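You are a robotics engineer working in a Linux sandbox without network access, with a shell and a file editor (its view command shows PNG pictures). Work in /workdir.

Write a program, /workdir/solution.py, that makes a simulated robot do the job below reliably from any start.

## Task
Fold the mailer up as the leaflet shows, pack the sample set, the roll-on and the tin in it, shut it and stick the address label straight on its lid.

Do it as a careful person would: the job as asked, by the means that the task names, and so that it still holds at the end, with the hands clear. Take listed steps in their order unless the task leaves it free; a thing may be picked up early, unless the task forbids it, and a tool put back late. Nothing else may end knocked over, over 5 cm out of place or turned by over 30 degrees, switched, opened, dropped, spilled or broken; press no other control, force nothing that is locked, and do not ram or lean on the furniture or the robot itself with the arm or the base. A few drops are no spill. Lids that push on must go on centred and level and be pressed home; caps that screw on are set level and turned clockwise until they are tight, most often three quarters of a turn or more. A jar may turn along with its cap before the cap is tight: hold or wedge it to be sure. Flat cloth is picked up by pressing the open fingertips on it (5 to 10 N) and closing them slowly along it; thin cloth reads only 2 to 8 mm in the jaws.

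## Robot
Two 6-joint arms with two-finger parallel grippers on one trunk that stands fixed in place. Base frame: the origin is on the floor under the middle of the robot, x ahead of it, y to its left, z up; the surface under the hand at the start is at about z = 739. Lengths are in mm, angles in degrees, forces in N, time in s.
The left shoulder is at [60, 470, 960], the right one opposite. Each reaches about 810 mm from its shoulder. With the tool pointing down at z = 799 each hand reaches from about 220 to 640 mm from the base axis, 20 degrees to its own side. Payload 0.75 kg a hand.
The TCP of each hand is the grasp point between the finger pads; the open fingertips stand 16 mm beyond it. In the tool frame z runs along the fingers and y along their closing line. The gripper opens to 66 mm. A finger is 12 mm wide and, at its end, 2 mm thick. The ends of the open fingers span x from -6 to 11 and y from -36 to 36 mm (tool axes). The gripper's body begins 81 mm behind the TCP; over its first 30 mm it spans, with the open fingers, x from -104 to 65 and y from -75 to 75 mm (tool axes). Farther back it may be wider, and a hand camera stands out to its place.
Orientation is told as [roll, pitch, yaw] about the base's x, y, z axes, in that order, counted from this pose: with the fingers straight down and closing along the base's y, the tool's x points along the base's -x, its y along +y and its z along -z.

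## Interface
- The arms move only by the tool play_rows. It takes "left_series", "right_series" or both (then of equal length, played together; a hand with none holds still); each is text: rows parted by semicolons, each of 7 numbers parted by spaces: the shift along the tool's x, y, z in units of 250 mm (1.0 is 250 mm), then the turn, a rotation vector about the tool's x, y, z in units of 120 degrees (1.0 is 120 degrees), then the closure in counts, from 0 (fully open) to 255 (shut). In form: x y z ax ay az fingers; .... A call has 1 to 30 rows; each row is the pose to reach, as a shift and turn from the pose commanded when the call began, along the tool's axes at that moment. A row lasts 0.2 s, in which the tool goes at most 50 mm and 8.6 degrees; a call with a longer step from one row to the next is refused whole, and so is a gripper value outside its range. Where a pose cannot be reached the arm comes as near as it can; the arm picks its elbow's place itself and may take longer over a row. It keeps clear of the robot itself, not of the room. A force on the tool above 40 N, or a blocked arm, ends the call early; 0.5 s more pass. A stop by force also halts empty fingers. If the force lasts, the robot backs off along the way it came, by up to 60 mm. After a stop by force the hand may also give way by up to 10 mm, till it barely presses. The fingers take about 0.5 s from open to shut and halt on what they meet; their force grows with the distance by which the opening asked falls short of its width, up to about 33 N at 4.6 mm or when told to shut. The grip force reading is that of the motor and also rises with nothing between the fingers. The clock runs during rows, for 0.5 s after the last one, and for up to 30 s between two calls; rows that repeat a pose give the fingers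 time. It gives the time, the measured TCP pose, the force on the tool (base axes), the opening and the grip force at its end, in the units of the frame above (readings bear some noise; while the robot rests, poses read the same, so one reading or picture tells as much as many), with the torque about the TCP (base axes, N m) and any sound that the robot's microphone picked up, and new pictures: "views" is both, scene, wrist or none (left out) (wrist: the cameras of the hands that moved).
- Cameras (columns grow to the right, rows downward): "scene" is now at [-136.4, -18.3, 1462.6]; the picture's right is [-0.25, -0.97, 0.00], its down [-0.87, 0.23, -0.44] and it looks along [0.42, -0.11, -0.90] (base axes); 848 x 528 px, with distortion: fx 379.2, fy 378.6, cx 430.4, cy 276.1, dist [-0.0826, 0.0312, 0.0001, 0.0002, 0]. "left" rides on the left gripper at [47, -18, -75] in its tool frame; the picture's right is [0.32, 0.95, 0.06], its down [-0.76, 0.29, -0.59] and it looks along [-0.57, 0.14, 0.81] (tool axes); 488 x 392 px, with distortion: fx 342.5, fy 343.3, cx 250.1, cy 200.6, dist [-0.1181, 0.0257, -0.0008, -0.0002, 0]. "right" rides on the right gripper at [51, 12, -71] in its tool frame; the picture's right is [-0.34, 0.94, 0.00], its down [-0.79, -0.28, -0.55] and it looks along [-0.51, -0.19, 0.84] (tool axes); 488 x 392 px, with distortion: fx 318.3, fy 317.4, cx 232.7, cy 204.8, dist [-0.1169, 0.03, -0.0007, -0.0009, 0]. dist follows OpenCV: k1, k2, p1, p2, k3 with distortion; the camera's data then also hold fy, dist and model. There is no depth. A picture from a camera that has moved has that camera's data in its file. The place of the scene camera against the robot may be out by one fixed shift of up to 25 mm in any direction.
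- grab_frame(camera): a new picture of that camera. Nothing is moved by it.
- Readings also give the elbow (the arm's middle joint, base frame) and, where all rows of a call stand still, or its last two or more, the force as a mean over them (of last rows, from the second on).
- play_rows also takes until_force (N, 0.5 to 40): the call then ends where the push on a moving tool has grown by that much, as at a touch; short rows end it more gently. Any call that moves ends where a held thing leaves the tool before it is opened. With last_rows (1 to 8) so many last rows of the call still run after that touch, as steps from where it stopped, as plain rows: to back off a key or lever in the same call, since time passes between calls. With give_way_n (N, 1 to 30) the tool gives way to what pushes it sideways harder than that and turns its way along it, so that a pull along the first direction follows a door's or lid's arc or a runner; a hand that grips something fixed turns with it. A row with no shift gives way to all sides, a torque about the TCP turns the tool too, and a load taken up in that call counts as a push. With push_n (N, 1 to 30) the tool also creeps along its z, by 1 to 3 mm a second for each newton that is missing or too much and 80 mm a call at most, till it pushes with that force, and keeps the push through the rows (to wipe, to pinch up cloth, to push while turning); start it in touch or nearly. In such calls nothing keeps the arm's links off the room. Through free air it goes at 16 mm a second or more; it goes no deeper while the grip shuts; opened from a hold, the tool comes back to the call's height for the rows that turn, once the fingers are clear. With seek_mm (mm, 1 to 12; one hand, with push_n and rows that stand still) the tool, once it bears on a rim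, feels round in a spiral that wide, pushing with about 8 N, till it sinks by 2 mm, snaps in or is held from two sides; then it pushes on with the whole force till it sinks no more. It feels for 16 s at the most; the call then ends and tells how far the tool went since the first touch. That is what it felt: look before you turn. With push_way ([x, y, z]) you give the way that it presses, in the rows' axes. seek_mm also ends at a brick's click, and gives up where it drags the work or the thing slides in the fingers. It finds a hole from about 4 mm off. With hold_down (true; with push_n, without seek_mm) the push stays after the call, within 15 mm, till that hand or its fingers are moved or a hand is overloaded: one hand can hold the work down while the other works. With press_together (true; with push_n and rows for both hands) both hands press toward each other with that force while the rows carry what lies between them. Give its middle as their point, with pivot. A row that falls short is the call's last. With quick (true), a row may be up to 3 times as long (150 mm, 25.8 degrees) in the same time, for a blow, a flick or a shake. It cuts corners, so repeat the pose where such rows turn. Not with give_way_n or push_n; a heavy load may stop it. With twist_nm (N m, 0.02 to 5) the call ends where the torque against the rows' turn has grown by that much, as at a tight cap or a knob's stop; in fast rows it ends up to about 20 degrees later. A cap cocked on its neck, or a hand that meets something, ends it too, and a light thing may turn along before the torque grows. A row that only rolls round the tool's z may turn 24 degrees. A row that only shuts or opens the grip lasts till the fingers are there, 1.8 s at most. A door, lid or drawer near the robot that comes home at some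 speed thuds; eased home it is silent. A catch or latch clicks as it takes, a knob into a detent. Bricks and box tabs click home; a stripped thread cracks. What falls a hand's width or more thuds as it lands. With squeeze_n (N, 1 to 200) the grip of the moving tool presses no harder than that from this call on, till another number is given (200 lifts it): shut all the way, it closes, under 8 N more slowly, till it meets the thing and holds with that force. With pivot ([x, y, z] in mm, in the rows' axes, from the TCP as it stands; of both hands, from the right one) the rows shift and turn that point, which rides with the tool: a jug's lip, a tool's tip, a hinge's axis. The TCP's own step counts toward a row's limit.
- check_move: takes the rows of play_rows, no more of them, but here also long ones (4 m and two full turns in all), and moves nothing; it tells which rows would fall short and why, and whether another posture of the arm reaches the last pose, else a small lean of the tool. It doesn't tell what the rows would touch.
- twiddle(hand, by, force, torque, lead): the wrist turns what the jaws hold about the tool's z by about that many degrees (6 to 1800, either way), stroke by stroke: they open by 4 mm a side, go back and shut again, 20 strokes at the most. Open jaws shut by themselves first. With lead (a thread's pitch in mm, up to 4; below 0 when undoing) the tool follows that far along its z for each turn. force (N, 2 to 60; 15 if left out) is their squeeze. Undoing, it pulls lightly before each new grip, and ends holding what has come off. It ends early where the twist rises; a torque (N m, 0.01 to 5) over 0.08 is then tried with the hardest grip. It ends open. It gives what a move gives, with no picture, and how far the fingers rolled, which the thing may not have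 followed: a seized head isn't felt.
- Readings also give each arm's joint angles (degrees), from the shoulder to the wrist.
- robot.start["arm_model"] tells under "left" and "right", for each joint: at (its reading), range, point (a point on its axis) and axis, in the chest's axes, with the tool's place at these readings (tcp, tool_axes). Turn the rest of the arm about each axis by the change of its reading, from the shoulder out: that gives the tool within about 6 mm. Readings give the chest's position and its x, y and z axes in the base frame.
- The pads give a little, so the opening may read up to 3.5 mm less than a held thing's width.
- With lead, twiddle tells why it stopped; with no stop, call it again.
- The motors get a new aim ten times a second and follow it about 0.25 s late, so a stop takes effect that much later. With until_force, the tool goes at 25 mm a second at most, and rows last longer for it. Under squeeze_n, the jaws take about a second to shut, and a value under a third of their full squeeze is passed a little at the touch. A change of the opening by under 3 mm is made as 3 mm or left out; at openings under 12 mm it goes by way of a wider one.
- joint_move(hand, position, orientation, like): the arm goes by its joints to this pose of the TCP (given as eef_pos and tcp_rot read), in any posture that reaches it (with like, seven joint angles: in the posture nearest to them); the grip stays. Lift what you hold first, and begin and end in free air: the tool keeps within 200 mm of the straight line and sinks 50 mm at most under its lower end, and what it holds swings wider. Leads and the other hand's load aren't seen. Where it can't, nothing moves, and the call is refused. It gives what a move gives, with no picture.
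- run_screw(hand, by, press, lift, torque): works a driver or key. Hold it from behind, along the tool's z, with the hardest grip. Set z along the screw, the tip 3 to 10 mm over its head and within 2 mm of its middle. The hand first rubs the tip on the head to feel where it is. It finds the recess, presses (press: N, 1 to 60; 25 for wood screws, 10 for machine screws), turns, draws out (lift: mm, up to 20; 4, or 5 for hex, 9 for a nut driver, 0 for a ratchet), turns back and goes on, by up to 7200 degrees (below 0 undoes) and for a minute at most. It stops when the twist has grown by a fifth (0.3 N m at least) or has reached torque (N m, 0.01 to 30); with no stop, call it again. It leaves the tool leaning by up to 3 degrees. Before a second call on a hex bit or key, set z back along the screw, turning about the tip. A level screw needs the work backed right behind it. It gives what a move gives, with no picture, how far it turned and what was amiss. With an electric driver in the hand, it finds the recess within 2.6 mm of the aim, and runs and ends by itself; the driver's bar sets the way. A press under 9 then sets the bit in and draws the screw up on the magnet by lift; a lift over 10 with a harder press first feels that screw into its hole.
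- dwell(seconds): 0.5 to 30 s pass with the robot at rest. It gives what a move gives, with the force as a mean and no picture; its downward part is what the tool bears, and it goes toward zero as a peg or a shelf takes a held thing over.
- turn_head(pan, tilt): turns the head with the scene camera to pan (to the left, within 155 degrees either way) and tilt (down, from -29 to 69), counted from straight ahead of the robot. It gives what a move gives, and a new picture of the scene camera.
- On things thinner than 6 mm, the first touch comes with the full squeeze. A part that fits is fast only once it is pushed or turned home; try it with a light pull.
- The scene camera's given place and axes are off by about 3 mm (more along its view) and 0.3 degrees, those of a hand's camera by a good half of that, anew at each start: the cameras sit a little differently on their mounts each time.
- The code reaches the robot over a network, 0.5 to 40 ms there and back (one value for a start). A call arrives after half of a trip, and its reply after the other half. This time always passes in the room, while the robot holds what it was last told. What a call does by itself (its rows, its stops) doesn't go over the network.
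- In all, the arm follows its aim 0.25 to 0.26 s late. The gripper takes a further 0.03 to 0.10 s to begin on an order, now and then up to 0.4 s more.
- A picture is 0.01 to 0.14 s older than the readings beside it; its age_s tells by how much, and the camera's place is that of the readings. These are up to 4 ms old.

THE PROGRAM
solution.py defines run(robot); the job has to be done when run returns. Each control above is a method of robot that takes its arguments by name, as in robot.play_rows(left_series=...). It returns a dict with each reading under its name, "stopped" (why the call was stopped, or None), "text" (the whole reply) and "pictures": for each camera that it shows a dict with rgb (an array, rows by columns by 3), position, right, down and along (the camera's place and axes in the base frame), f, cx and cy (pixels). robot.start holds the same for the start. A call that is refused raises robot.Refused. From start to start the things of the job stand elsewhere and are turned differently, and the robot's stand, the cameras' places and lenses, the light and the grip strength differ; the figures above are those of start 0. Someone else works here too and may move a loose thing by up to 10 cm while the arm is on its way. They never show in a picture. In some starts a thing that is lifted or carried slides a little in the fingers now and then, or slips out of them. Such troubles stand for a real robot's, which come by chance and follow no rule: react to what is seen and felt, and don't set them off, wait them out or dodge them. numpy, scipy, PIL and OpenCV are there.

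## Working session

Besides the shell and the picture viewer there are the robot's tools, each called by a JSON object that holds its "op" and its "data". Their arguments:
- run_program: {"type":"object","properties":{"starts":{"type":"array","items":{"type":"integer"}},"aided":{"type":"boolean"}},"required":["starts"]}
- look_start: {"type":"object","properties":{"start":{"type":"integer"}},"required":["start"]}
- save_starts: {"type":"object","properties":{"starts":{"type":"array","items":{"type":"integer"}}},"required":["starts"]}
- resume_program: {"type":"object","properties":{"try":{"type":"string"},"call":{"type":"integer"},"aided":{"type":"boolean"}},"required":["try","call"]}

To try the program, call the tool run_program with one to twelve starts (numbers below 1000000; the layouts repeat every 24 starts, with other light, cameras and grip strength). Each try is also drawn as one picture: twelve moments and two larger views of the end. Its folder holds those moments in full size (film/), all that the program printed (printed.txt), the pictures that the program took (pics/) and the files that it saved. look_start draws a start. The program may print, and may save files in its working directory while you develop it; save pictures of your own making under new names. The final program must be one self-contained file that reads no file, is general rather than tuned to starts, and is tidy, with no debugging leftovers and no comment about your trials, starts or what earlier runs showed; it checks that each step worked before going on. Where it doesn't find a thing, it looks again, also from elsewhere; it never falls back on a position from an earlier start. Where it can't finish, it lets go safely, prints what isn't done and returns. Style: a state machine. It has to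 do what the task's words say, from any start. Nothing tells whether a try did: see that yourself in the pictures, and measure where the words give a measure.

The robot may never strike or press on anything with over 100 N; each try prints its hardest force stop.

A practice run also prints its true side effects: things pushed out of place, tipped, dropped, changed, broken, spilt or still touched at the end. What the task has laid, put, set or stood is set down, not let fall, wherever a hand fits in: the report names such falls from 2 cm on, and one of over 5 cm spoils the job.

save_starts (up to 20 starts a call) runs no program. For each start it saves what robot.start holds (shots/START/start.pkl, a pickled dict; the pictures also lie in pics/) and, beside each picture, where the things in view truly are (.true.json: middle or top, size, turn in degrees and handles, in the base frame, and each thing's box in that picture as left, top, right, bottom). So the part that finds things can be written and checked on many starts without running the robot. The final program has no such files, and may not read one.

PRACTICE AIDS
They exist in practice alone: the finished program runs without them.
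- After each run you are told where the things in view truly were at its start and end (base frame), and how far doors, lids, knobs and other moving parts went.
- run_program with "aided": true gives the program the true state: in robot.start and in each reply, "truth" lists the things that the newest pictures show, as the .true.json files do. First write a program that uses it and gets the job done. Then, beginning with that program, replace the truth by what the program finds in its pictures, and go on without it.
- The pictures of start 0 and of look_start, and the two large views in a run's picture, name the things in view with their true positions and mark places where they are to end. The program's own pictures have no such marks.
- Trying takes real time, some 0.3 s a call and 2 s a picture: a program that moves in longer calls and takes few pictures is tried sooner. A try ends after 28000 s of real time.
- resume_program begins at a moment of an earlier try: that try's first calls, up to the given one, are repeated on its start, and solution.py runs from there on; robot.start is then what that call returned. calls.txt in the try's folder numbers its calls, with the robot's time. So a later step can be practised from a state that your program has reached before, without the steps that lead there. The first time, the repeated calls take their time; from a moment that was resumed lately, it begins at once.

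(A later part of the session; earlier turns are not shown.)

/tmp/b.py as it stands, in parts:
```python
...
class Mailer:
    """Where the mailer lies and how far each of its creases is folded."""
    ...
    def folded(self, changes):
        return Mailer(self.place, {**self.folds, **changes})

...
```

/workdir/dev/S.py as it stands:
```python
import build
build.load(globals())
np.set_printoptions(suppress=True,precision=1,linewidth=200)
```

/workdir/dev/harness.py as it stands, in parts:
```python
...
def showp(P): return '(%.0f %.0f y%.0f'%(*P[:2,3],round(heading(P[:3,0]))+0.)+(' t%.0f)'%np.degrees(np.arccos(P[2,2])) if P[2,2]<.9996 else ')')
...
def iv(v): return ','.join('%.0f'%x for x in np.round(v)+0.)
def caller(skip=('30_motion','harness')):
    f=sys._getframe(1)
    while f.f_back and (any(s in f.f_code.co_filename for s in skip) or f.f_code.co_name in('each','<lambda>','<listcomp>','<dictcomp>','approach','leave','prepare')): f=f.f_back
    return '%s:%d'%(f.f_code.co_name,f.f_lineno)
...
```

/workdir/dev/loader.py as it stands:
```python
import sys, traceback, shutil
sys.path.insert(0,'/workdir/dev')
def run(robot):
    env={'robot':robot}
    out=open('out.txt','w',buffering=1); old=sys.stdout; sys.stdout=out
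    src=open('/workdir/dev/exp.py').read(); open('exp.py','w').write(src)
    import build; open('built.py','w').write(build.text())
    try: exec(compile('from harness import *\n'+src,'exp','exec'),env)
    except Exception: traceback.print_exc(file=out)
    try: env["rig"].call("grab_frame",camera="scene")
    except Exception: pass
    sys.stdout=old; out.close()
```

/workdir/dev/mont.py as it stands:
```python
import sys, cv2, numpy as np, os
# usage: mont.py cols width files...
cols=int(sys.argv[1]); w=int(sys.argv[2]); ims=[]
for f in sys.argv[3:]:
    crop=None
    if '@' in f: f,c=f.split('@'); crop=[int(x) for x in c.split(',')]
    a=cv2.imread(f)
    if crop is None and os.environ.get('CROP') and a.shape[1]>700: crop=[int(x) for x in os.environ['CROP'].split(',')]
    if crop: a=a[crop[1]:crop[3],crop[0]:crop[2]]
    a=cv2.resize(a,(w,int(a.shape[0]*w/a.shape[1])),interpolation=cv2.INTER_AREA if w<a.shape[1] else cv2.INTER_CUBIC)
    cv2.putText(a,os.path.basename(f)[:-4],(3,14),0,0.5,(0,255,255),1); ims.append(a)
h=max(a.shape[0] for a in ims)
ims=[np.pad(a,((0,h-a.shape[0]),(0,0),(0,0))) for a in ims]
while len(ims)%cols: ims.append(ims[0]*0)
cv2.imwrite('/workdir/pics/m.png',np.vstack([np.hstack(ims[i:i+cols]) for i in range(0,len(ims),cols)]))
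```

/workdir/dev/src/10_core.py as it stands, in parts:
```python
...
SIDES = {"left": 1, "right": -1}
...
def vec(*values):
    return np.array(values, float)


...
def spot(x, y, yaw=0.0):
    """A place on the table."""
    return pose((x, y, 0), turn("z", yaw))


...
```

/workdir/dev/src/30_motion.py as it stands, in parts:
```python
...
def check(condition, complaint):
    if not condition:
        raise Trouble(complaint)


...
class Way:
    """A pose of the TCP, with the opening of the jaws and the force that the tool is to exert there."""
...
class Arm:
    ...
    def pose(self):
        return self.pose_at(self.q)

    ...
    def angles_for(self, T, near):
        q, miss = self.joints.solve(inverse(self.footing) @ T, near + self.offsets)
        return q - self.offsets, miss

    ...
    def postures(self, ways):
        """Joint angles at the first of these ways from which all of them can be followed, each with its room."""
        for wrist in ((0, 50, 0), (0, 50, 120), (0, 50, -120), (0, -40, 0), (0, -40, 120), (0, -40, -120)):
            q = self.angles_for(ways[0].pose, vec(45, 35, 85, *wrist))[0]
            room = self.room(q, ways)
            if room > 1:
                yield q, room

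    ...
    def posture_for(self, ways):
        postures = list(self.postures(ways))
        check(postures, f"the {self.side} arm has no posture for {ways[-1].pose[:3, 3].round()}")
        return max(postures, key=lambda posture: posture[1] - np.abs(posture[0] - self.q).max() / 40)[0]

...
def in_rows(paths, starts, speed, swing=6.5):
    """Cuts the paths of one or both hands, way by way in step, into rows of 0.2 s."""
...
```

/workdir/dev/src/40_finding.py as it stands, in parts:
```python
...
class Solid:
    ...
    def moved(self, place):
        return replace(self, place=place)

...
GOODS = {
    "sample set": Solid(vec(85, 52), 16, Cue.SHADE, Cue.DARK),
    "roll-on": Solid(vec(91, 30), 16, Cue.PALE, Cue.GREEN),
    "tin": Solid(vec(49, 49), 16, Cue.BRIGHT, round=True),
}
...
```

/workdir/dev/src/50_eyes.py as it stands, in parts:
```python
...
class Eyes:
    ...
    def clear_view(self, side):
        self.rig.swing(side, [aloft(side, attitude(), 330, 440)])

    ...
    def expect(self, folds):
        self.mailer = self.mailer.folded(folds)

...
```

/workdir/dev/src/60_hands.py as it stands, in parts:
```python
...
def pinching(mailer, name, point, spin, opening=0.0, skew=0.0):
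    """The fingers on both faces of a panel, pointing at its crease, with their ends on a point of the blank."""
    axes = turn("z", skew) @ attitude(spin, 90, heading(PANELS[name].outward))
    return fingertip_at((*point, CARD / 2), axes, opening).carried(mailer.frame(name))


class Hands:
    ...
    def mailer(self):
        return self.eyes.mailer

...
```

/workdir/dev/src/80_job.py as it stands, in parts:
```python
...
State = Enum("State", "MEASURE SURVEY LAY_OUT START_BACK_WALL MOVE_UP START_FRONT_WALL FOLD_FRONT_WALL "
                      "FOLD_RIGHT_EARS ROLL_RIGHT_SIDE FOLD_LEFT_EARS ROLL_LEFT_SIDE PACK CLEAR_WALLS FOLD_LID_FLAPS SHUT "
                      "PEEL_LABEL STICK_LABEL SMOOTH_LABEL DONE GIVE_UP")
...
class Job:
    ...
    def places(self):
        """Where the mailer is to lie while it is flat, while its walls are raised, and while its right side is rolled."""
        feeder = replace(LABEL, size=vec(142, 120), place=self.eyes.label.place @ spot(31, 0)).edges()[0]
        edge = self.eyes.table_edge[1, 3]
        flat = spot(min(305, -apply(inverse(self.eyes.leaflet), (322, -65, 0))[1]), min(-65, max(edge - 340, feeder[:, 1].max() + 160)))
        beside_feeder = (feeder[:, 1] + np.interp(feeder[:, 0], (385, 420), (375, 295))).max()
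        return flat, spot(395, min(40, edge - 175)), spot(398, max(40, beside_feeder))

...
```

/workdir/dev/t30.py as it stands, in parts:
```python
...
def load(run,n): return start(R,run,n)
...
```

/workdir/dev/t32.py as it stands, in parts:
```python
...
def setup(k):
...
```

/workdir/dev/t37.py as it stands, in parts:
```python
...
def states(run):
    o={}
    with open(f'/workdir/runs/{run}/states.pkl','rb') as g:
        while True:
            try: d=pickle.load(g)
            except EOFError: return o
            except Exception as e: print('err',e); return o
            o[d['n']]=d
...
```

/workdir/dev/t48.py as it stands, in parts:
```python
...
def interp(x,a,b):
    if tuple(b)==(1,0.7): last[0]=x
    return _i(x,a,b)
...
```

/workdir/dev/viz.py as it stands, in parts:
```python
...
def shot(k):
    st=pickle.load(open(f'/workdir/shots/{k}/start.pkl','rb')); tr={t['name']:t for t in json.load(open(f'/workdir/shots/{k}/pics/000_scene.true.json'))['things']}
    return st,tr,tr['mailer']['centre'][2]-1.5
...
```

```bash
cd /workdir; for r in 061_start1 062_start4 065_start55 065_start56 065_start58 066_start48; do echo "== $r"; grep -a -B2 -A1 "carry.*left tool\|slipped" runs/$r/out.txt | cut -c1-150 | head -9; done; sed -n 420,500p dev/src/60_hands.py
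```

```text
== 061_start1
  422 708s pick_up:165  [L lag 0,0,-2 F -2,3,1 o54]
  423 709s pick_up:166 
  424 711s carry:176 tin(229,232,8 y-38 t0) (left tool) [L lag 0,0,0 F -1,1,1 o37]
  425 713s carry:180  [L lag 0,0,0 F -1,1,1 o13]PACK: the move was stopped: stopped in row 2 (left hand): the held thing left the tool; the commanded 
== 062_start4
  439 740s pick_up:166 samp(563,235,8 y12 t0)
  440 740s carry:176 samp(560,234,38 y11 t0) [L lag 0,-2,1 F 4,-3,-4 o51]
  441 743s carry:176 samp(562,235,8 y11 t0) {'heard': 'thud'} (left tool) [L lag 0,0,0 F 0,0,-1 o31]
  442 745s carry:180  [L lag -1,0,-1 F -4,2,-1 o0]PACK: the move was stopped: stopped in row 4 (left hand): the held thing left the tool; the commande
== 065_start55
  98 132s carry:191 samp(471,148,38 y94 t0) [L lag -1,-1,1 F 3,-2,-4 o51]
  99 133s carry:191 samp(467,115,8 y93 t0) [L lag -1,-2,0 F -5,4,2 o48]
  100 134s carry:191  (left tool) [L lag 0,0,0 F 2,-1,0 o36]
  101 136s carry:195  [L lag -1,1,0 F -1,0,0 o12]LAY_OUT: the move was stopped: stopped in row 1 (left hand): the held thing left the tool; the comman
== 065_start56
  121 155s pick_up:180 samp(409,243,8 y113 t0) [L lag -2,0,-1 F -1,0,2 o51]
  122 157s pick_up:181 
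  123 158s carry:191 samp(409,244,8 y113 t0) (left tool) [L lag 0,0,0 F 0,0,0 o29]
  124 160s carry:195  [L lag 0,0,0 F -1,0,0 o0]LAY_OUT: the move was stopped: stopped in row 2 (left hand): the held thing left the tool; the commande
--
  453 752s pick_up:181 
  454 753s carry:191 samp(275,308,38 y90 t0) [L lag -1,0,0 F -1,0,-4 o52]
  455 754s carry:191 samp(275,308,8 y91 t0) (left tool) [L lag 0,0,0 F -2,2,1 o24]
  456 756s carry:195  [L lag 0,0,0 F -1,1,1 o1]PACK: the move was stopped: stopped in row 1 (left hand): the held thing left the tool; the commanded p
== 065_start58
  145 182s pick_up:181 
  146 183s carry:191 tin(372,244,38 y-71 t0) [L lag -1,-1,0 F 3,-1,-4 o50]
  147 186s carry:191 tin(451,216,8 y-62 t0) (left tool) [L lag 0,0,0 F -2,1,0 o25]
  148 187s carry:195  [L lag 1,0,0 F 2,0,-1 o0]LAY_OUT: the move was stopped: stopped in row 4 (left hand): the held thing left the tool; the commande
== 066_start48
  103 133s carry:200 samp(470,194,42 y90 t0) [L lag 0,-1,1 F 6,-4,-4 o51]
  104 134s carry:200 samp(534,195,40 y90 t1) [L lag 0,1,-1 F -8,3,1 o51]
  105 136s carry:200 samp(544,192,8 y91 t0) (left tool) [L lag 0,0,0 F 0,0,1 o38]
  106 138s carry:204 samp(554,192,8 y90 t0) [L lag 0,-1,0 F -2,0,0 o10]LAY_OUT: the move was stopped: stopped in row 3 (left hand): the held thing lef
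        arm, riding = self.arms[side], partial(self.riding, side)
        up = [self.side_finger(side, 1, *key) for key in ((225, 140, 42, 0), (225, 36, 42, 0), (180, 40, 42, 0), (163, 62, 50, 15),
                                                          (135, 83, 60, 35), (100, 92, 68, 55), (86, 86, RIDING_LEAN, 58))]
        if arm.room(arm.q, [arm.aim, *up, riding(0)]) < 1:
            self.prepare(side, *up, riding(0))
        self.rig.move(side, *up[:2])
        self.rig.move(side, *up[1:], *(riding(RIDING_LEAN, share) for share in steps(0, 1, 0.125)), speed=70)
        self.rig.wait(SETTING_TIME)
        self.rig.move(side, *map(riding, steps(RIDING_LEAN, 35, 9)), riding(35, 0.4), speed=70)
        if gap(self.mailer.place, goal)[0] > 20:
            self.drag(SIDES, self.mailer.place, goal)
            self.bear_down(OTHER[side])
            self.eyes.mailer = self.mailer.moved(goal)
        self.rig.move(side, *map(riding, steps(35, 0, 9)), speed=70)
        self.eyes.expect({f"{side} {name}": 90 for name in ("outer wall", "wall top", "front ear", "back ear")} | {side + " inner wall": 65})
        self.eyes.observe()

    def latch_side(self, side):
        """Squeezes the inner wall's foot out to its slots and works the wall down till the tabs click in."""
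        arm, clicks = self.arms[side], self.rig.clicks

        def clamp(z, opening):
            return self.side_finger(side, -1, 99.8, z, 0, opening)

        self.rig.move(side, clamp(60, 22), clamp(40, 30), clamp(12, 38), speed=50)
        self.rig.move(side, clamp(13, 20), clamp(15, 9), clamp(16, 9).opened(0), speed=15)
        self.rig.wait(SETTING_TIME / 2)
        self.rig.move(side, clamp(15, 11).opened(16), clamp(35, 11).opened(16), speed=40)
        for squeeze in (15, 10, 7):
            if self.rig.clicks == clicks:
                self.rig.move(side, clamp(35, 11).opened(16), clamp(35, 9).opened(0), squeeze_n=squeeze)
                for force in (20, 28):
                    self.rig.move(side, Way(arm.pose).pushing((0, 0, -force)), speed=40)
                self.rig.move(side, Way(arm.pose), Way(arm.pose, 16), squeeze_n=FULL_SQUEEZE)

    def seat_side(self, side):
        """Presses a side wall's top down till the tabs are fully home, and lets go of the wall."""
        lift = [self.side_finger(side, 1, *key) for key in ((86, 80, 0, 20), (86, 84, 35, 35), (86, 82, RIDING_LEAN, 58))]
        self.rig.move(side, *lift, *(self.riding(side, RIDING_LEAN, share) for share in steps(0, 1, 0.125)), speed=70)
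        self.rig.wait(SETTING_TIME / 2)
        self.eyes.expect({side + " wall top": 86, side + " inner wall": 94})
        away = [self.side_finger(side, 1, *key) for key in ((95, 105, 50, 58), (110, 140, 25, 58))]
        self.leave(side, lift[-1], *away, looking_at={side + " outer wall": 90})

    def lid_axes(self, fold):
        return turn("y", np.interp(fold, (0, 55), (0, -20))) @ attitude(90, 40, -90)

    def on_lid(self, fold):
        way = on_face(self.mailer.folded({"lid": fold}), "lid", (208, -35), self.lid_axes(fold))
        return Way(way.pose @ pose((0, FULL_OPENING / 2, 0)), FULL_OPENING)

    def tuck_in(self):
        """With one finger on the tuck flap and one behind the lid, leads the flap in behind the front wall."""
        def fork(lid, tuck, gap=0.0):
            mailer = self.mailer.folded({"lid": lid, "tuck flap": tuck})
            leading = on_face(mailer, "tuck flap", (284, -35), self.lid_axes(lid), gap)
            return astride(leading, mailer.frame("lid"), np.interp(tuck, (70, 100), (8, 1)) + gap)

        def plan():
            lid, tuck = self.mailer.folds["lid"], self.mailer.folds["tuck flap"]
            keys = np.array([(lid, tuck), (np.clip(lid, 25, 46), max(tuck, 80)), (45, 104), (51, 121), (61, 121), (67, 108)])
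            above = fork(lid, tuck, 10)
            return ([above.withdrawn(60).shifted((0, -80, 0)), above.withdrawn(50), above],
                    [fork(*(a + (b - a) * t)) for a, b in zip(keys, keys[1:]) for t in (1 / 3, 2 / 3, 1)], [self.on_lid(92)])

        near, lead, _ = self.approach("right", plan, "tuck flap")
        self.rig.move("right", *near)
        self.rig.move("right", *lead, self.on_lid(69), self.on_lid(72), speed=60)

    def press_lid(self):
        if gap(self.arms["right"].pose, self.on_lid(72).pose)[0] > 30:
            self.approach("right", lambda: [[self.on_lid(72).raised(60), self.on_lid(92)]])
        level = 181 - self.mailer.folds["back wall"]
        self.rig.move("right", *map(self.on_lid, steps(72, level, 5)), self.on_lid(level).pushing((0, 0, -6)), speed=60)
        self.rig.wait(SETTING_TIME)
        self.eyes.expect({"left lid wing": 90, "right lid wing": 90})
        self.leave("right", self.on_lid(level).raised(80), looking_at={"lid": 91, "tuck flap": 89})
```

```bash
cd /workdir/dev; cat t32.py | head -30; cat t30.py | head -20; grep -n "class Kinematics" -A45 src/10_core.py; nproc
```

```text
# parking plans and pack-graspability over the layouts
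from harness import *
import viz
LINES=pickle.load(open('lines.pkl','rb'))
def F(**k): return {n:k[short(n)] for n in PANELS if short(n) in k}
BOX=F(fw=90,bw=90,lfe=90,lbe=90,low=90,lwt=90,liw=90,rfe=90,rbe=90,row=90,rwt=90,riw=90)
def setup(k):
    st,tr,tz=viz.shot(k); R=type('R',(),dict(start=st)); rig=Rig(R); e=Eyes(rig); J=Job(rig,e)
    e.label=replace(LABEL,place=spot(*tr['address label']['centre'][:2],tr['address label']['yaw']+90)); e.table_edge,e.leaflet=LINES[k]
    e.mailer=Mailer(spot(*tr['mailer']['centre'][:2],tr['mailer']['yaw']+90))
    e.goods={n:replace(g,size=vec(*tr[n]['size'][:2]),place=spot(*tr[n]['centre'][:2],tr[n]['yaw'])) for n,g in GOODS.items()}
    e.observe=lambda *a:e.mailer; e.review_goods=lambda:None; J.log=[]
    def park(n,p):
        C=J.carrying; ok=C.choose_grasp(n,e.goods[n],PARKING_RAKES,lambda s,r:[C.grasp(replace(s,place=p),r)])[0]
        J.log.append('%s%s>%s%s'%(n[0],showp(e.goods[n].place),showp(p),'' if ok else '!!')); e.goods[n]=replace(e.goods[n],place=p)
    def slide(p): J.log.append('slide'+showp(p)); e.mailer=e.mailer.moved(p)
    J.carrying.park=park; J.slide=slide; return J
px=lambda p:np.array([[(460-q[1])/2,(720-q[0])/2] for q in p]).astype(np.int32)
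def draw(J,k):
    e=J.eyes; im=np.full((280,330,3),40,np.uint8)
    for c in e.mailer.corners(): cv2.polylines(im,[px(c)],True,(170,150,240))
    for c in Mailer(J.places()[0]).corners(): cv2.polylines(im,[px(c)],True,(70,70,100))
    for g in e.goods.values(): cv2.polylines(im,[px(g.corners())],True,(0,255,255))
    for L in (e.table_edge,e.leaflet): cv2.polylines(im,[px(apply(L,[(-900,0,0),(900,0,0)]))],False,(255,255,255))
    for x in range(200,800,100):
        for y in range(-200,500,100): cv2.circle(im,tuple(px([(x,y)])[0].tolist()),2 if y==0 else 1,(255,120,0),-1)
    cv2.putText(im,str(k),(3,14),0,.5,(0,255,255)); return im
if __name__=='__main__':
    ims=[]
    for k in eval(sys.argv[1]):
from harness import *
import glob
class R: start={}
def load(run,n): return start(R,run,n)
if __name__=='__main__':
  for run in sorted(glob.glob('../runs/05[89]*')):
    try: rig,J=load(run[8:],130)
    except EOFError: continue
    print(run[8:],[a.offsets.round(1) for a in rig.arms.values()])
  rig,J=load('059_start2',326); H=J.folding
  for a in rig.arms.values(): a.offsets=np.zeros(6)
  for side,pl in (('right',(398,40)),('right',(398,110)),('right',(385,-10)),('left',(385,-10))):
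    J.eyes.mailer=J.eyes.mailer.moved(spot(*pl)); s=SIDES[side]
    W=[H.side_finger(side,1,*k) for k in ((260,8,25,0),(225,36,42,0),(135,83,60,35),(86,86,69,58),(86,70,35,20),(90,60,15,10),(90,54,0,10),(90,12,0,10),(90,140,0,10))]; W.append(H.station(side,W[-1]))
    for seed in ((-150,-50,20),(30,50,-160)): qs(rig.arms[side],W,seed)
120:class Kinematics:
121-    """One arm's joints, from the model that the robot gives."""
122-
123-    def __init__(self, start, side):
124-        model = start["arm_model"][side]
125-        chest = pose(start["chest position"], Rotation.from_matrix(np.array(start["chest axes"]).T).as_matrix())
126-        self.used = [i for i, (lo, hi) in enumerate(model["range"]) if hi > lo]
127-        self.at = np.array(model["at"])[self.used]
128-        self.range = np.array(model["range"])[self.used]
129-        self.points = apply(chest, np.array(model["point"])[self.used])
130-        self.axes = np.array([unit(chest[:3, :3] @ model["axis"][i]) for i in self.used])
131-        self.tool = chest @ pose(model["tcp"], Rotation.from_matrix(np.array(model["tool_axes"]).T).as_matrix())
132-
133-    def forward(self, q):
134-        """The tool's pose, and each joint's point and axis."""
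135-        M = np.eye(4)
136-        points, axes = [], []
137-        for point, axis, angle in zip(self.points, self.axes, np.radians(q - self.at)):
138-            points.append(apply(M, point))
139-            axes.append(M[:3, :3] @ axis)
140-            R = cv2.Rodrigues(axis * angle)[0]
141-            M = M @ pose(point - R @ point, R)
142-        return M @ self.tool, np.array(points), np.array(axes)
143-
144-    def solve(self, T, q):
145-        """Joint angles near q for a tool pose, and by how much they miss it."""
146-        q = np.array(q, float)
147-        for _ in range(60):
148-            now, points, axes = self.forward(q)
149-            miss = np.r_[T[:3, 3] - now[:3, 3], 200 * cv2.Rodrigues(T[:3, :3] @ now[:3, :3].T)[0].ravel()]
150-            if np.linalg.norm(miss) < 0.05:
151-                break
152-            J = np.vstack([np.cross(axes, now[:3, 3] - points).T, 200 * axes.T])
153-            step = np.degrees(np.linalg.solve(J.T @ J + 30 * np.eye(len(q)), J.T @ miss))
154-            q = np.clip(q + step * min(1, 20 / np.abs(step).max()), *self.range.T)
155-        return q, np.linalg.norm(miss)
2
```

```bash
cd /workdir/dev; cat > t58.py <<'E'
from t30 import *
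out=[]
for run in sorted(glob.glob('../runs/0[67]*/states.pkl')):
    try: rig,J=load(run.split('/')[2],90)
    except Exception as e: continue
    if not rig.arms['right'].offsets.any(): continue
    k=int(run.split('/')[2].split('start')[1])
    out=[o for o in out if o[0]!=k]+[(k,{h:(a.offsets,a.footing) for h,a in rig.arms.items()})]
pickle.dump(out,open('cal_all.pkl','wb')); print(len(out))
np.set_printoptions(precision=1,suppress=True)
for h in SIDES:
    X=np.array([np.r_[o[h][0],o[h][1][:3,3]+(0,0,739)] for _,o in out]); print(h,X.mean(0),X.std(0),X.min(0),X.max(0),sep='\n ')
print(rig.arms['left'].joints.range.T)
E
python3 t58.py
cat > t59.py <<'E'
# kinematic dry run of the whole folding with random calibrations; prints small rooms
from t32 import *
from collections import defaultdict
CAL=pickle.load(open('cal_all.pkl','rb')); X={h:np.array([np.r_[o[h][0],o[h][1][:3,3]] for _,o in CAL]) for h in SIDES}
class Dry(Rig):
    def call(s,*a,**k): pass
    def lim(s,a,q):
        lo,hi=a.joints.range.T; m=np.r_[q-lo,hi-q]; i=m.argmin(); return m[i],'j%d%s'%(i%6+1,'-+'[i//6])
    def note(s,key,v,txt=''):
        if v<s.low.get(key,(99,))[0]: s.low[key]=(v,txt)
    def swing(s,side,ways):
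        a=s.arms[side]; by=side[0]+':'+caller(('30_motion','t59','harness')); P=list(a.postures(ways))
        s.note('P '+by,max([r for _,r in P],default=-1))
        a.q=a.posture_for(ways); a.aim=Way(ways[0].pose,a.aim.opening); a.command=a.holding
    def move_both(s,paths,speed=160,**k):
        for side,ws in in_rows(paths,{h:s.arms[h].aim for h in paths},max(speed,150),12).items():
            a=s.arms[side]; by=side[0]+':'+caller(('30_motion','t59','harness'))
            for w in ws:
                q,m=a.angles_for(w.pose,a.q); v,j=s.lim(a,q); s.note('M '+by,v-m*(m>.1),j); check(m<2,'no reach %s %s'%(by,j)); a.q=q
            a.aim=ws[-1]; a.opening=max(ws[-1].opening,2)
        if 'squeeze_n' in k: s.clicks+=1
def dry(seed,states=None):
    r=np.random.default_rng(seed); k=seed%24; J=setup(k); rig=J.rig; rig.__class__=Dry; rig.low={}; e=J.eyes; tz=viz.shot(k)[2]
    for h,a in rig.arms.items():
        v=X[h].mean(0)+X[h].std(0)*r.normal(size=9)*1.15; a.offsets=v[:6]; a.footing=pose((*v[6:8],-tz+r.normal()*4)); a.aim=Way(a.pose,66)
    off=lambda d,t:spot(*np.clip(r.normal(size=2)*d/2,-.7*d,.7*d),np.clip(r.normal()*t/2,-t,t)*.99)
    def slide(p): e.mailer=e.mailer.moved(p@off(14,5))
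    J.slide=slide; slide(J.places()[0]); e.goods={}; e.packed={'tin':GOODS['tin']}; e.find_label=lambda:e.clear_view('right'); e.note_packed=lambda:0
    sh=J.folding.slide_held
    def slide_held(s,g): sh(s,g); e.mailer=e.mailer.moved(g@off(8,3))
    J.folding.slide_held=slide_held
    def observe(side=None,*loose):
        if caller(('t59',)).startswith(('lift_b','lift_f','crank','fold_front_w')): e.expect({n:e.mailer.folds[n]+np.clip(r.normal()*2,-3,3) for n in loose})
        return e.mailer
    e.observe=observe
    J.state=State.START_BACK_WALL; T=''
    try:
        while J.state.name not in (states or 'PEEL_LABEL',): J.state=getattr(J,J.state.name.lower())()
    except Trouble as t: T='TROUBLE %s %s %s'%(J.state.name,t,showp(e.mailer.place))+''.join(' %s %s'%(h[0],a.offsets.round(1)) for h,a in rig.arms.items() if h in str(t) or h[0]+':' in str(t))
    return T,rig.low,J
if __name__=='__main__':
    R=defaultdict(list)
    for seed in eval(sys.argv[1]):
        T,low,_=dry(seed,*sys.argv[2:])
        if T: print(seed,T,flush=True)
        for k,v in low.items(): R[k].append(v)
    for k,v in R.items():
        v=sorted(v); x=[a for a,_ in v]
        if x[0]<3: print(k,len(x),'min %.1f %s p10 %.1f med %.1f'%(x[0],v[0][1],np.percentile(x,10),np.median(x)))
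E
time python3 t59.py "range(4)"
```

```text
46
left
 [-0.1 -0.  -0.   0.7  0.3  0.7  0.7  0.4  3.3]
 [0.6 0.2 0.3 1.8 1.5 1.6 3.7 1.2 4.8]
 [-1.7 -0.3 -0.8 -2.4 -2.6 -2.7 -6.5 -3.3 -8.4]
 [1.  0.5 0.5 4.2 4.1 4.5 7.4 2.9 9.7]
right
 [-0.1 -0.   0.1 -0.1  0.2 -0.5  0.8  0.2  3.5]
 [0.9 0.2 0.3 3.2 1.6 1.7 4.5 1.8 5.1]
 [ -1.5  -0.6  -0.8  -7.   -2.4  -4.1 -14.5  -5.2  -8.2]
 [ 2.1  0.5  0.5  4.5  2.5  2.7 11.5  2.7 10.7]
[[-175. -104.    2. -175. -105. -175.]
 [ 175.   70.  178.  175.  126.  175.]]
real	0m17.336s
user	0m17.424s
sys	0m0.059s
```

```bash
cd /workdir/dev; export OMP_NUM_THREADS=1 OPENBLAS_NUM_THREADS=1; (python3 t59.py "range(120)" > o1 2>&1 &); timeout 570 python3 t59.py "range(120,240)" > o2 2>&1; sleep 5; cat o1 o2 | cut -c1-200
```

```text
43 TROUBLE START_BACK_WALL the left arm has no posture for [409.   1.  52.] (315 -125 y-4) l [ 0.   0.2 -0.2 -1.3 -3.2  2.5]
P l:lift_back_wall:213 120 min -1.0  p10 8.7 med 12.6
M l:lift_back_wall:215 119 min 1.9 j2+ p10 9.8 med 14.4
M l:lift_back_wall:216 119 min 1.9 j2+ p10 9.2 med 12.6
P r:roll_in:337 119 min 2.4  p10 8.0 med 11.2
M r:roll_in:338 119 min 2.4 j2+ p10 8.0 med 11.2
M r:roll_side:433 119 min 2.3 j4- p10 3.9 med 4.4
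M r:latch_side:444 119 min 2.9 j4- p10 3.8 med 4.3
M r:seat_side:458 119 min 2.6 j4- p10 3.6 med 4.1
168 TROUBLE FOLD_RIGHT_EARS the right arm has no posture for [362.  23.  63.] (402 86 y-3) r [-1.2 -0.1  0.4 -0.6  2.  -4.8]
179 TROUBLE START_BACK_WALL the left arm has no posture for [407.   2.  52.] (315 -125 y-3) l [ 0.1 -0.1 -0.3  0.8 -2.4  1.1]
203 TROUBLE START_BACK_WALL the left arm has no posture for [410.  -2.  52.] (315 -127 y-4) l [-0.5 -0.1  0.3  4.1 -1.4  4.8]
P l:lift_back_wall:213 120 min -1.0  p10 8.3 med 12.3
P r:roll_in:337 118 min 2.5  p10 8.4 med 11.4
M r:roll_in:338 118 min 2.5 j2+ p10 8.3 med 11.4
P r:twist:363 118 min -1.0  p10 8.0 med 11.7
M r:roll_side:433 117 min 2.0 j4- p10 3.7 med 4.3
M r:latch_side:444 117 min 2.9 j4- p10 3.7 med 4.3
M r:seat_side:458 117 min 2.7 j4- p10 3.4 med 4.1
```

```bash
cd /workdir/dev; for s in 88 90; do ls ../runs/078_start$s/pics | grep "_right.png" | sed -n 12,26p | tr '\n' ' '; echo; done
```

```text
096_right.png 174_right.png 199_right.png 240_right.png 256_right.png 272_right.png 280_right.png 286_right.png 310_right.png 317_right.png 326_right.png 333_right.png 339_right.png 346_right.png 355_right.png 
089_right.png 174_right.png 199_right.png 240_right.png 256_right.png 272_right.png 280_right.png 286_right.png 313_right.png 320_right.png 341_right.png 348_right.png 354_right.png 361_right.png 370_right.png 
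```

```bash
cd /workdir/dev; A=../runs/078_start88/pics; B=../runs/078_start90/pics; python3 mont.py 4 400 $A/280_right.png $A/286_right.png $A/310_right.png $A/317_right.png $B/280_right.png $B/286_right.png $B/313_right.png $B/320_right.png; python3 - <<'E'
import cv2,numpy as np
ims=[]
for s in (88,90):
    import glob,re
    fs=sorted(f for f in glob.glob(f'../runs/078_start{s}/pics/*_scene.png') if 272<int(re.findall(r'(\d+)_scene',f)[0])<315)
    print([f[-13:-10] for f in fs])
    fs=[f for f in fs if int(f[-13:-10])>=281][:4]
    ims.append(np.hstack([cv2.resize(cv2.imread(f)[90:330,220:560],(400,282)) for f in fs]))
m=cv2.imread('../pics/m.png'); cv2.imwrite('../pics/m.png',np.vstack([m,*ims]))
E
```

```text
['273', '281', '287', '297', '305', '306', '311']
['273', '281', '287', '297', '305', '306', '309', '314']
```

View /workdir/pics/m.png

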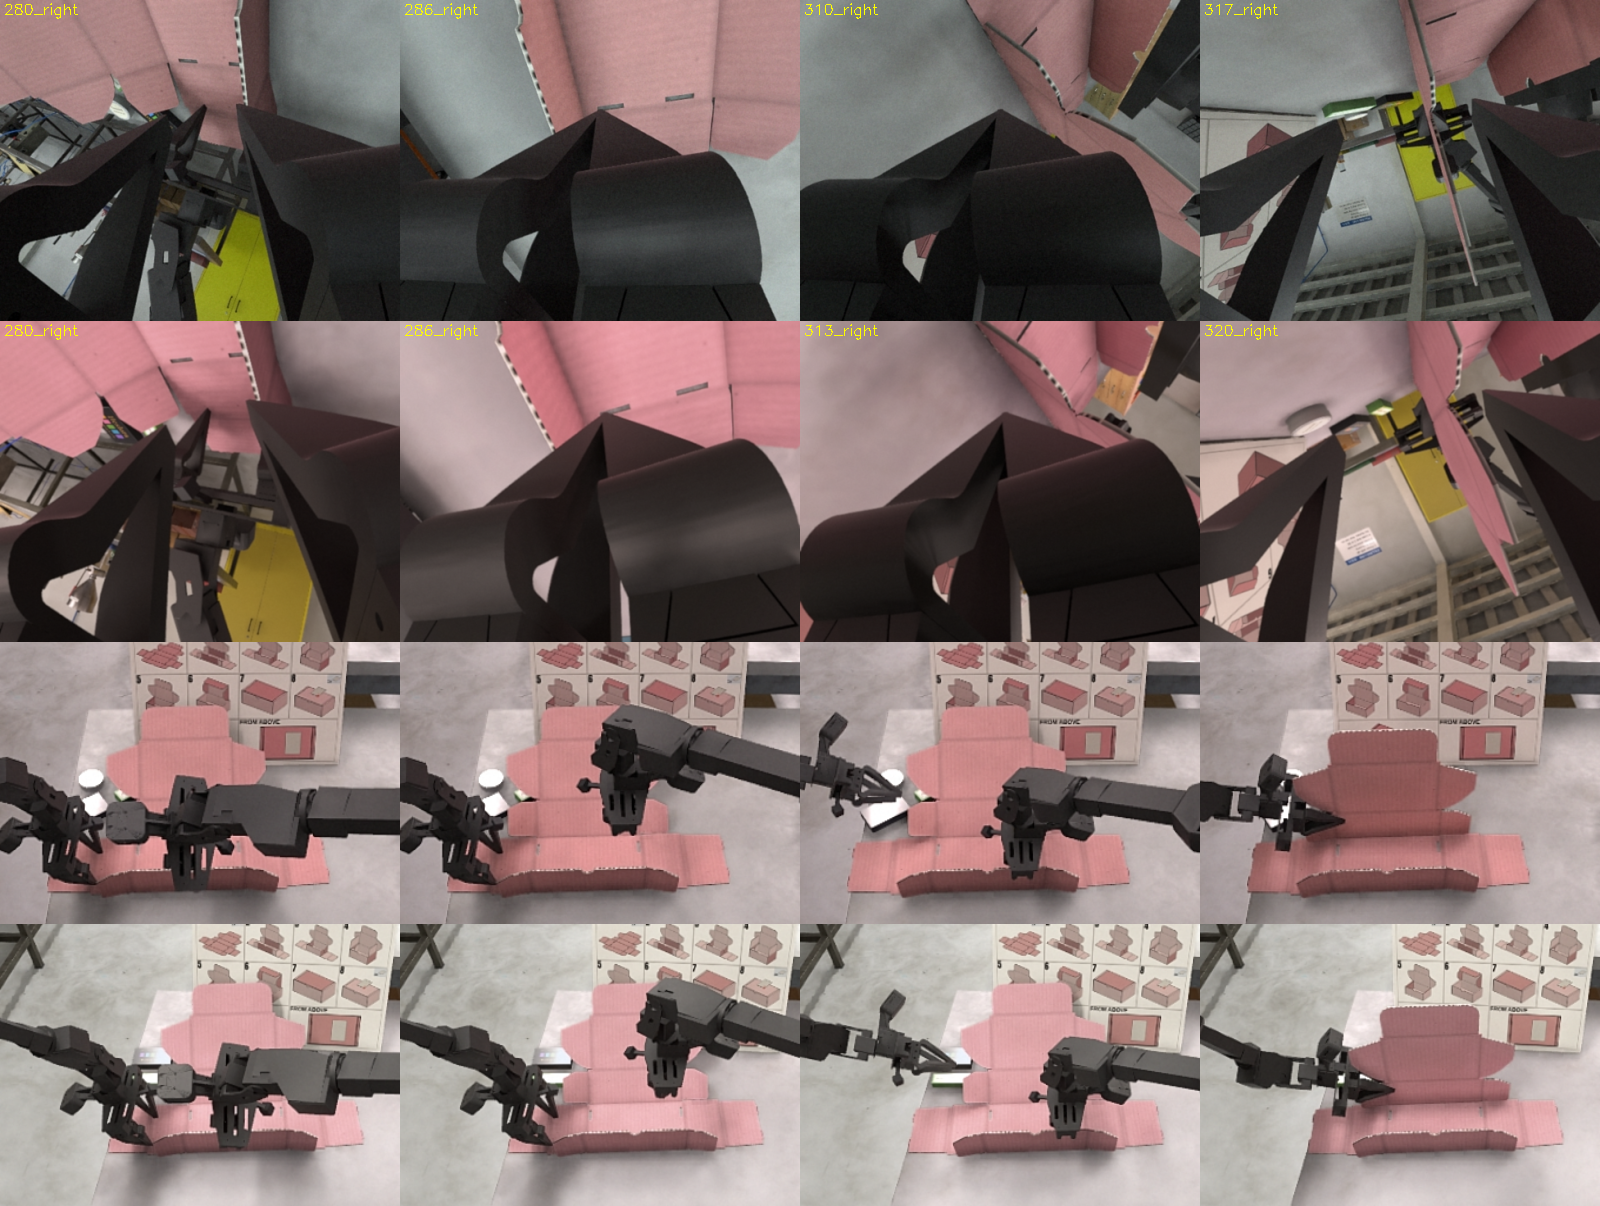

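```bash
cd /workdir/dev; python3 - <<'E'
from t32 import *
for k in range(24):
    J=setup(k); print(k,'edge %.0f'%J.eyes.table_edge[1,3],*[iv(p[:2,3]) for p in J.places()],end=' | ')
E
```

```text
0 edge 364 305,-65 395,40 398,88 | 1 edge 362 305,-65 395,40 398,65 | 2 edge 244 305,-96 395,40 398,40 | 3 edge 238 305,-102 395,40 398,40 | 4 edge 316 305,-65 395,40 398,40 | 5 edge 350 304,-65 395,40 398,79 | 6 edge 321 305,-65 395,40 398,40 | 7 edge 215 305,-125 395,40 398,40 | 8 edge 339 305,-65 395,40 398,41 | 9 edge 300 305,-65 395,40 398,40 | 10 edge 328 305,-65 395,40 398,40 | 11 edge 208 305,-132 395,33 398,40 | 12 edge 292 300,-65 395,40 398,40 | 13 edge 291 299,-65 395,40 398,40 | 14 edge 414 305,-65 395,40 398,59 | 15 edge 297 305,-65 395,40 398,40 | 16 edge 277 305,-65 395,40 398,40 | 17 edge 269 305,-71 395,40 398,40 | 18 edge 283 305,-65 395,40 398,40 | 19 edge 220 305,-120 395,40 398,40 | 20 edge 380 305,-65 395,40 398,40 | 21 edge 226 305,-114 395,40 398,40 | 22 edge 320 305,-65 395,40 398,43 | 23 edge 407 305,-65 395,40 398,110 | 
```

```bash
cd /workdir/dev; python3 - <<'E'
from t59 import *
T,low,J=dry(43); a=J.rig.arms['left']; H=J.folding; e=J.eyes
for pl in ((315,-125,-4),(305,-132,0),(315,-140,-5),(315,-110,-5),(300,-110,0)):
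  e.mailer=Mailer(spot(*pl))
  for skew in (-22,-12):
    o=[]
    for fold in (0,10,20,40,60,80):
        w=pinching(e.mailer.folded({'back wall':fold,'left back ear':51-fold/3}),'left back ear',(106,122),0,0,skew)
        q,m=a.angles_for(w.pose,vec(45,35,85,0,50,0)); o.append('%.0f/%.0f'%(q[1],m))
    print(pl,skew,o)
T,low,J=dry(168); print(T); a=J.rig.arms['right']; e=J.eyes
for pl in ((402,86,-3),(398,110,0),(398,86,0),(398,86,3),(390,86,-3),(398,40,0)):
    o=[]
    for fold in (-11,30,70,110,135,155):
        w=pinching(Mailer(spot(*pl)).folded({'front wall':88+np.interp(fold,(100,155),(0,10)),'right front ear':fold}),'right front ear',(-107,-133),0,0,-104)
        if fold<0: q=a.posture_for([w])
        q,m=a.angles_for(w.pose,q); o.append(iv(q)+'/%.0f'%m)
    print(pl,o[0],o[-2],o[-1])
E
```

```text
(315, -125, -4) -22 ['70/21', '61/0', '54/0', '46/0', '43/0', '44/0']
(315, -125, -4) -12 ['61/0', '54/0', '49/0', '45/0', '45/0', '49/0']
(305, -132, 0) -22 ['64/0', '56/0', '50/0', '43/0', '41/0', '43/0']
(305, -132, 0) -12 ['56/0', '50/0', '46/0', '43/0', '44/0', '48/0']
(315, -140, -5) -22 ['70/83', '65/0', '57/0', '48/0', '45/0', '46/0']
(315, -140, -5) -12 ['65/0', '57/0', '52/0', '46/0', '47/0', '50/0']
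(315, -110, -5) -22 ['70/4', '60/0', '53/0', '45/0', '42/0', '43/0']
(315, -110, -5) -12 ['60/0', '53/0', '48/0', '44/0', '45/0', '48/0']
(300, -110, 0) -22 ['60/0', '53/0', '47/0', '41/0', '39/0', '41/0']
(300, -110, 0) -12 ['53/0', '47/0', '44/0', '41/0', '42/0', '47/0']
TROUBLE FOLD_RIGHT_EARS the right arm has no posture for [362.  23.  63.] (402 86 y-3) r [-1.2 -0.1  0.4 -0.6  2.  -4.8]
(402, 86, -3) 62,50,61,-5,79,171/0 59,47,67,1,53,21/0 57,49,64,10,56,-5/0
(398, 110, 0) 63,54,53,-5,83,169/0 60,51,59,1,57,19/0 58,53,55,10,61,-6/0
(398, 86, 0) 62,49,63,-6,78,168/0 59,46,68,1,52,17/0 57,48,64,11,56,-9/0
(398, 86, 3) 61,49,63,-6,78,165/0 58,47,67,2,53,13/0 56,49,63,11,57,-12/0
(390, 86, -3) 63,48,64,-5,78,172/0 60,45,70,0,52,22/0 58,47,67,10,54,-4/0
(398, 40, 0) 59,41,78,-6,71,166/0 56,39,81,2,46,14/0 54,41,78,12,50,-13/0
```

```bash
cd /workdir/dev; cat src/15_pictures.py; cat exp_full.py
```

```text
# ---------------------------------------------------------------- pictures

class Picture:
    """One camera picture with its lens, its place and the maps in which edges are looked for."""

    def __init__(self, data):
        self.K = np.array([[data["f"], 0, data["cx"]], [0, data.get("fy", data["f"]), data["cy"]], [0, 0, 1.0]])
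        self.dist = np.array(data.get("dist", np.zeros(5)), float)
        axes = np.column_stack([data["right"], data["down"], data["along"]])
        self.T = pose(data["position"], Rotation.from_matrix(axes).as_matrix())
        red, green, blue = cv2.split(cv2.GaussianBlur(np.float32(data["rgb"]), (0, 0), 0.7) + 8)
        red, blue = (layer / np.median((layer / green)[np.abs(np.log(red / green)) < 0.18]) for layer in (red, blue))
        level = cv2.GaussianBlur((red + green + blue) / 3, (0, 0), 3)
        self.light = (red + green + blue) / 3
        self.level = level + 10
        self.pink = red - green
        self.green = np.maximum(green - (red + blue) / 2, 0)
        self.pale = self.green + self.light / 2
        self.paper = cv2.morphologyEx(np.minimum.reduce([red, green, blue]), cv2.MORPH_CLOSE, np.ones((7, 7)))
        self.card = (self.pink > 0.13 * self.light) & (self.pink > 13)
        dim = (self.light < 0.52 * np.percentile(self.light, 80)) & ~self.card
        self.dark = cv2.morphologyEx(np.uint8(dim), cv2.MORPH_OPEN, np.ones((4, 4)))
        spread = cv2.morphologyEx(cv2.merge([red, green, blue]), cv2.MORPH_GRADIENT, np.ones((3, 3))).max(2)
        self.busy = spread > 0.14 * self.level
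        self.blocked = cv2.dilate(self.dark, np.ones((5, 5)))

    @property
    def eye(self):
        return self.T[:3, 3]

    def project(self, points):
        p = apply(inverse(self.T), points)
        z = np.maximum(p[..., 2], 1.0)
        x, y = p[..., 0] / z, p[..., 1] / z
        k1, k2, p1, p2, _ = self.dist
        r2 = np.minimum(x * x + y * y, 3.0)
        g = 1 + k1 * r2 + k2 * r2 * r2
        xd = x * g + 2 * p1 * x * y + p2 * (r2 + 2 * x * x)
        yd = y * g + p1 * (r2 + 2 * y * y) + 2 * p2 * x * y
        return np.stack([self.K[0, 0] * xd + self.K[0, 2], self.K[1, 1] * yd + self.K[1, 2]], -1)

    def rays(self, px):
        """The sight lines through these pixels, in the camera's axes."""
        return np.insert(cv2.undistortPoints(np.float64(px)[:, None], self.K, self.dist)[:, 0], 2, 1, 1)

    def holds(self, px, margin=1):
        h, w = self.light.shape
        return (px[..., 0] >= margin) & (px[..., 0] <= w - 1 - margin) & (px[..., 1] >= margin) & (px[..., 1] <= h - 1 - margin)

    def at(self, layer, px):
        return map_coordinates(layer, [px[..., 1], px[..., 0]], np.float32, order=1, mode="nearest")

    def response(self, cue, px, outward):
        """How well the picture shows an edge of this kind at these pixels; a clear one gives 1 or more."""
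        def step(layer):
            return self.at(layer, px - outward) - self.at(layer, px + outward)

        def groove(layer):
            near_bank, near, far, far_bank = (self.at(layer, px + shift * outward) for shift in (-2.5, -0.4, 0.4, 2.5))
            return np.minimum(near_bank, far_bank) - (near + far) / 2

        measures = {
            Cue.CARD: lambda: step(self.pink) / 0.10,
            Cue.CUT: lambda: groove(self.pink) / 0.06,
            Cue.SHADE: lambda: np.abs(step(self.light)) / 0.14,
            Cue.CREASE: lambda: groove(self.light) / 0.04,
            Cue.GREEN: lambda: step(self.green) / 0.10,
            Cue.PALE: lambda: step(self.pale) / 0.10,
            Cue.BRIGHT: lambda: step(self.light) / 0.14,
            Cue.PAPER: lambda: step(self.paper) / 0.14,
            Cue.DARK: lambda: -step(self.light) / 0.30,
        }
        return measures[cue]() / self.at(self.level, px) * self.holds(px, 3)


class Cue(IntEnum):
    """How an edge shows: card against the room, cut card against card, a change of shade, a groove, a coloured rim."""

    HIDDEN, CARD, CUT, SHADE, CREASE, GREEN, PALE, BRIGHT, PAPER, DARK = range(10)


class Sighting:
    """The points of a shape's edges that one picture should show."""

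    def __init__(self, shape, picture):
        self.picture = picture
        points, along, outward = shape.edges()
        offsets, cues = shape.seen_in(picture)
        px = picture.project(points + offsets)
        self.shown = (cues != Cue.HIDDEN) & picture.holds(px, 3)
        self.offsets, self.cues, self.px = offsets[self.shown], cues[self.shown], px[self.shown]
        points = (points + offsets)[self.shown]
        normals = (picture.project(points + along[self.shown]) - self.px)[:, ::-1] * (1, -1)
        sense = np.sum((picture.project(points + outward[self.shown]) - self.px) * normals, 1, keepdims=True)
        length = np.linalg.norm(normals, axis=1, keepdims=True) + 1e-9
        self.normals = np.where(sense < 0, -normals, normals) / length
        self.widths = np.where(np.isin(self.cues, (Cue.CREASE, Cue.CUT))[:, None], np.maximum(1, 1.4 * np.abs(sense) / length), 1)

    def search(self, reach):
        """How far across each edge (pixels) the picture shows it, and how clearly."""
        shifts = np.arange(-reach, reach + 0.1, 0.25)
        responses = np.zeros((len(self.px), len(shifts)))
        for cue in set(self.cues):
            these = self.cues == cue
            normals = self.normals[these, None]
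            responses[these] = self.picture.response(cue, self.px[these, None] + normals * shifts[:, None], normals * self.widths[these, None])
        best = responses.argmax(1)
        return shifts[best], np.clip(responses.max(1), 0, 1) * np.where((best == 0) | (best == len(shifts) - 1), 0.3, 1)

    def shifts(self, shape):
        """How far across each edge (pixels) a changed shape has it."""
        return np.sum((self.picture.project(shape.edges()[0][self.shown] + self.offsets) - self.px) * self.normals, 1)


@dataclass
class Fit:
    shape: object
    values: np.ndarray
    information: np.ndarray
    support: float


def fit_edges(build, spread, pictures, reaches=(6, 4, 3, 2, 2)):
    """Finds the values, each about 0 within its spread, for which the shape that they build matches the pictures."""
    spread = np.asarray(spread, float)
    values = np.zeros(len(spread))
    for reach in reaches:
        sightings = [Sighting(build(values), picture) for picture in pictures]
        found, clear = np.hstack([sighting.search(reach) for sighting in sightings])
        varied = [build(values + 0.1 * step) for step in np.eye(len(spread))]
        slopes = np.column_stack([np.concatenate([sighting.shifts(shape) for sighting in sightings]) / 0.1 for shape in varied])
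        change = np.zeros(len(spread))
        for _ in range(6):
            weights = 0.5 * clear ** 2 / (1 + ((found - slopes @ change) / (reach / 4)) ** 2)
            information = slopes.T @ (slopes * weights[:, None])
            change = np.linalg.solve(information + np.diag(spread ** -2), slopes.T @ (weights * found) - values / spread ** 2)
        values = values + change
    return Fit(build(values), values, information, float(np.sum(clear * (np.abs(found - slopes @ change) < 1.2)) / (len(found) + 1)))


def agreement(shape, pictures, slack):
    """Grows with each point of the shape's edges that the pictures show within the slack (mm), and falls with each other one."""
    def reach(picture):
        return max(1.25, round(slack * picture.K[0, 0] / np.linalg.norm(picture.eye - shape.place[:3, 3]) * 4) / 4)

    return sum(np.sum(Sighting(shape, picture).search(reach(picture))[1] - 0.4) for picture in pictures)
import S; S.TRIES=4; TEyes.cheat=False
rig,J=start(robot); J.run(); print('\nEND',J.state)
```

```bash
cd /workdir/dev; cp exp_full.py exp.py; cp loader.py ../solution.py
```

```text
(no output)
```

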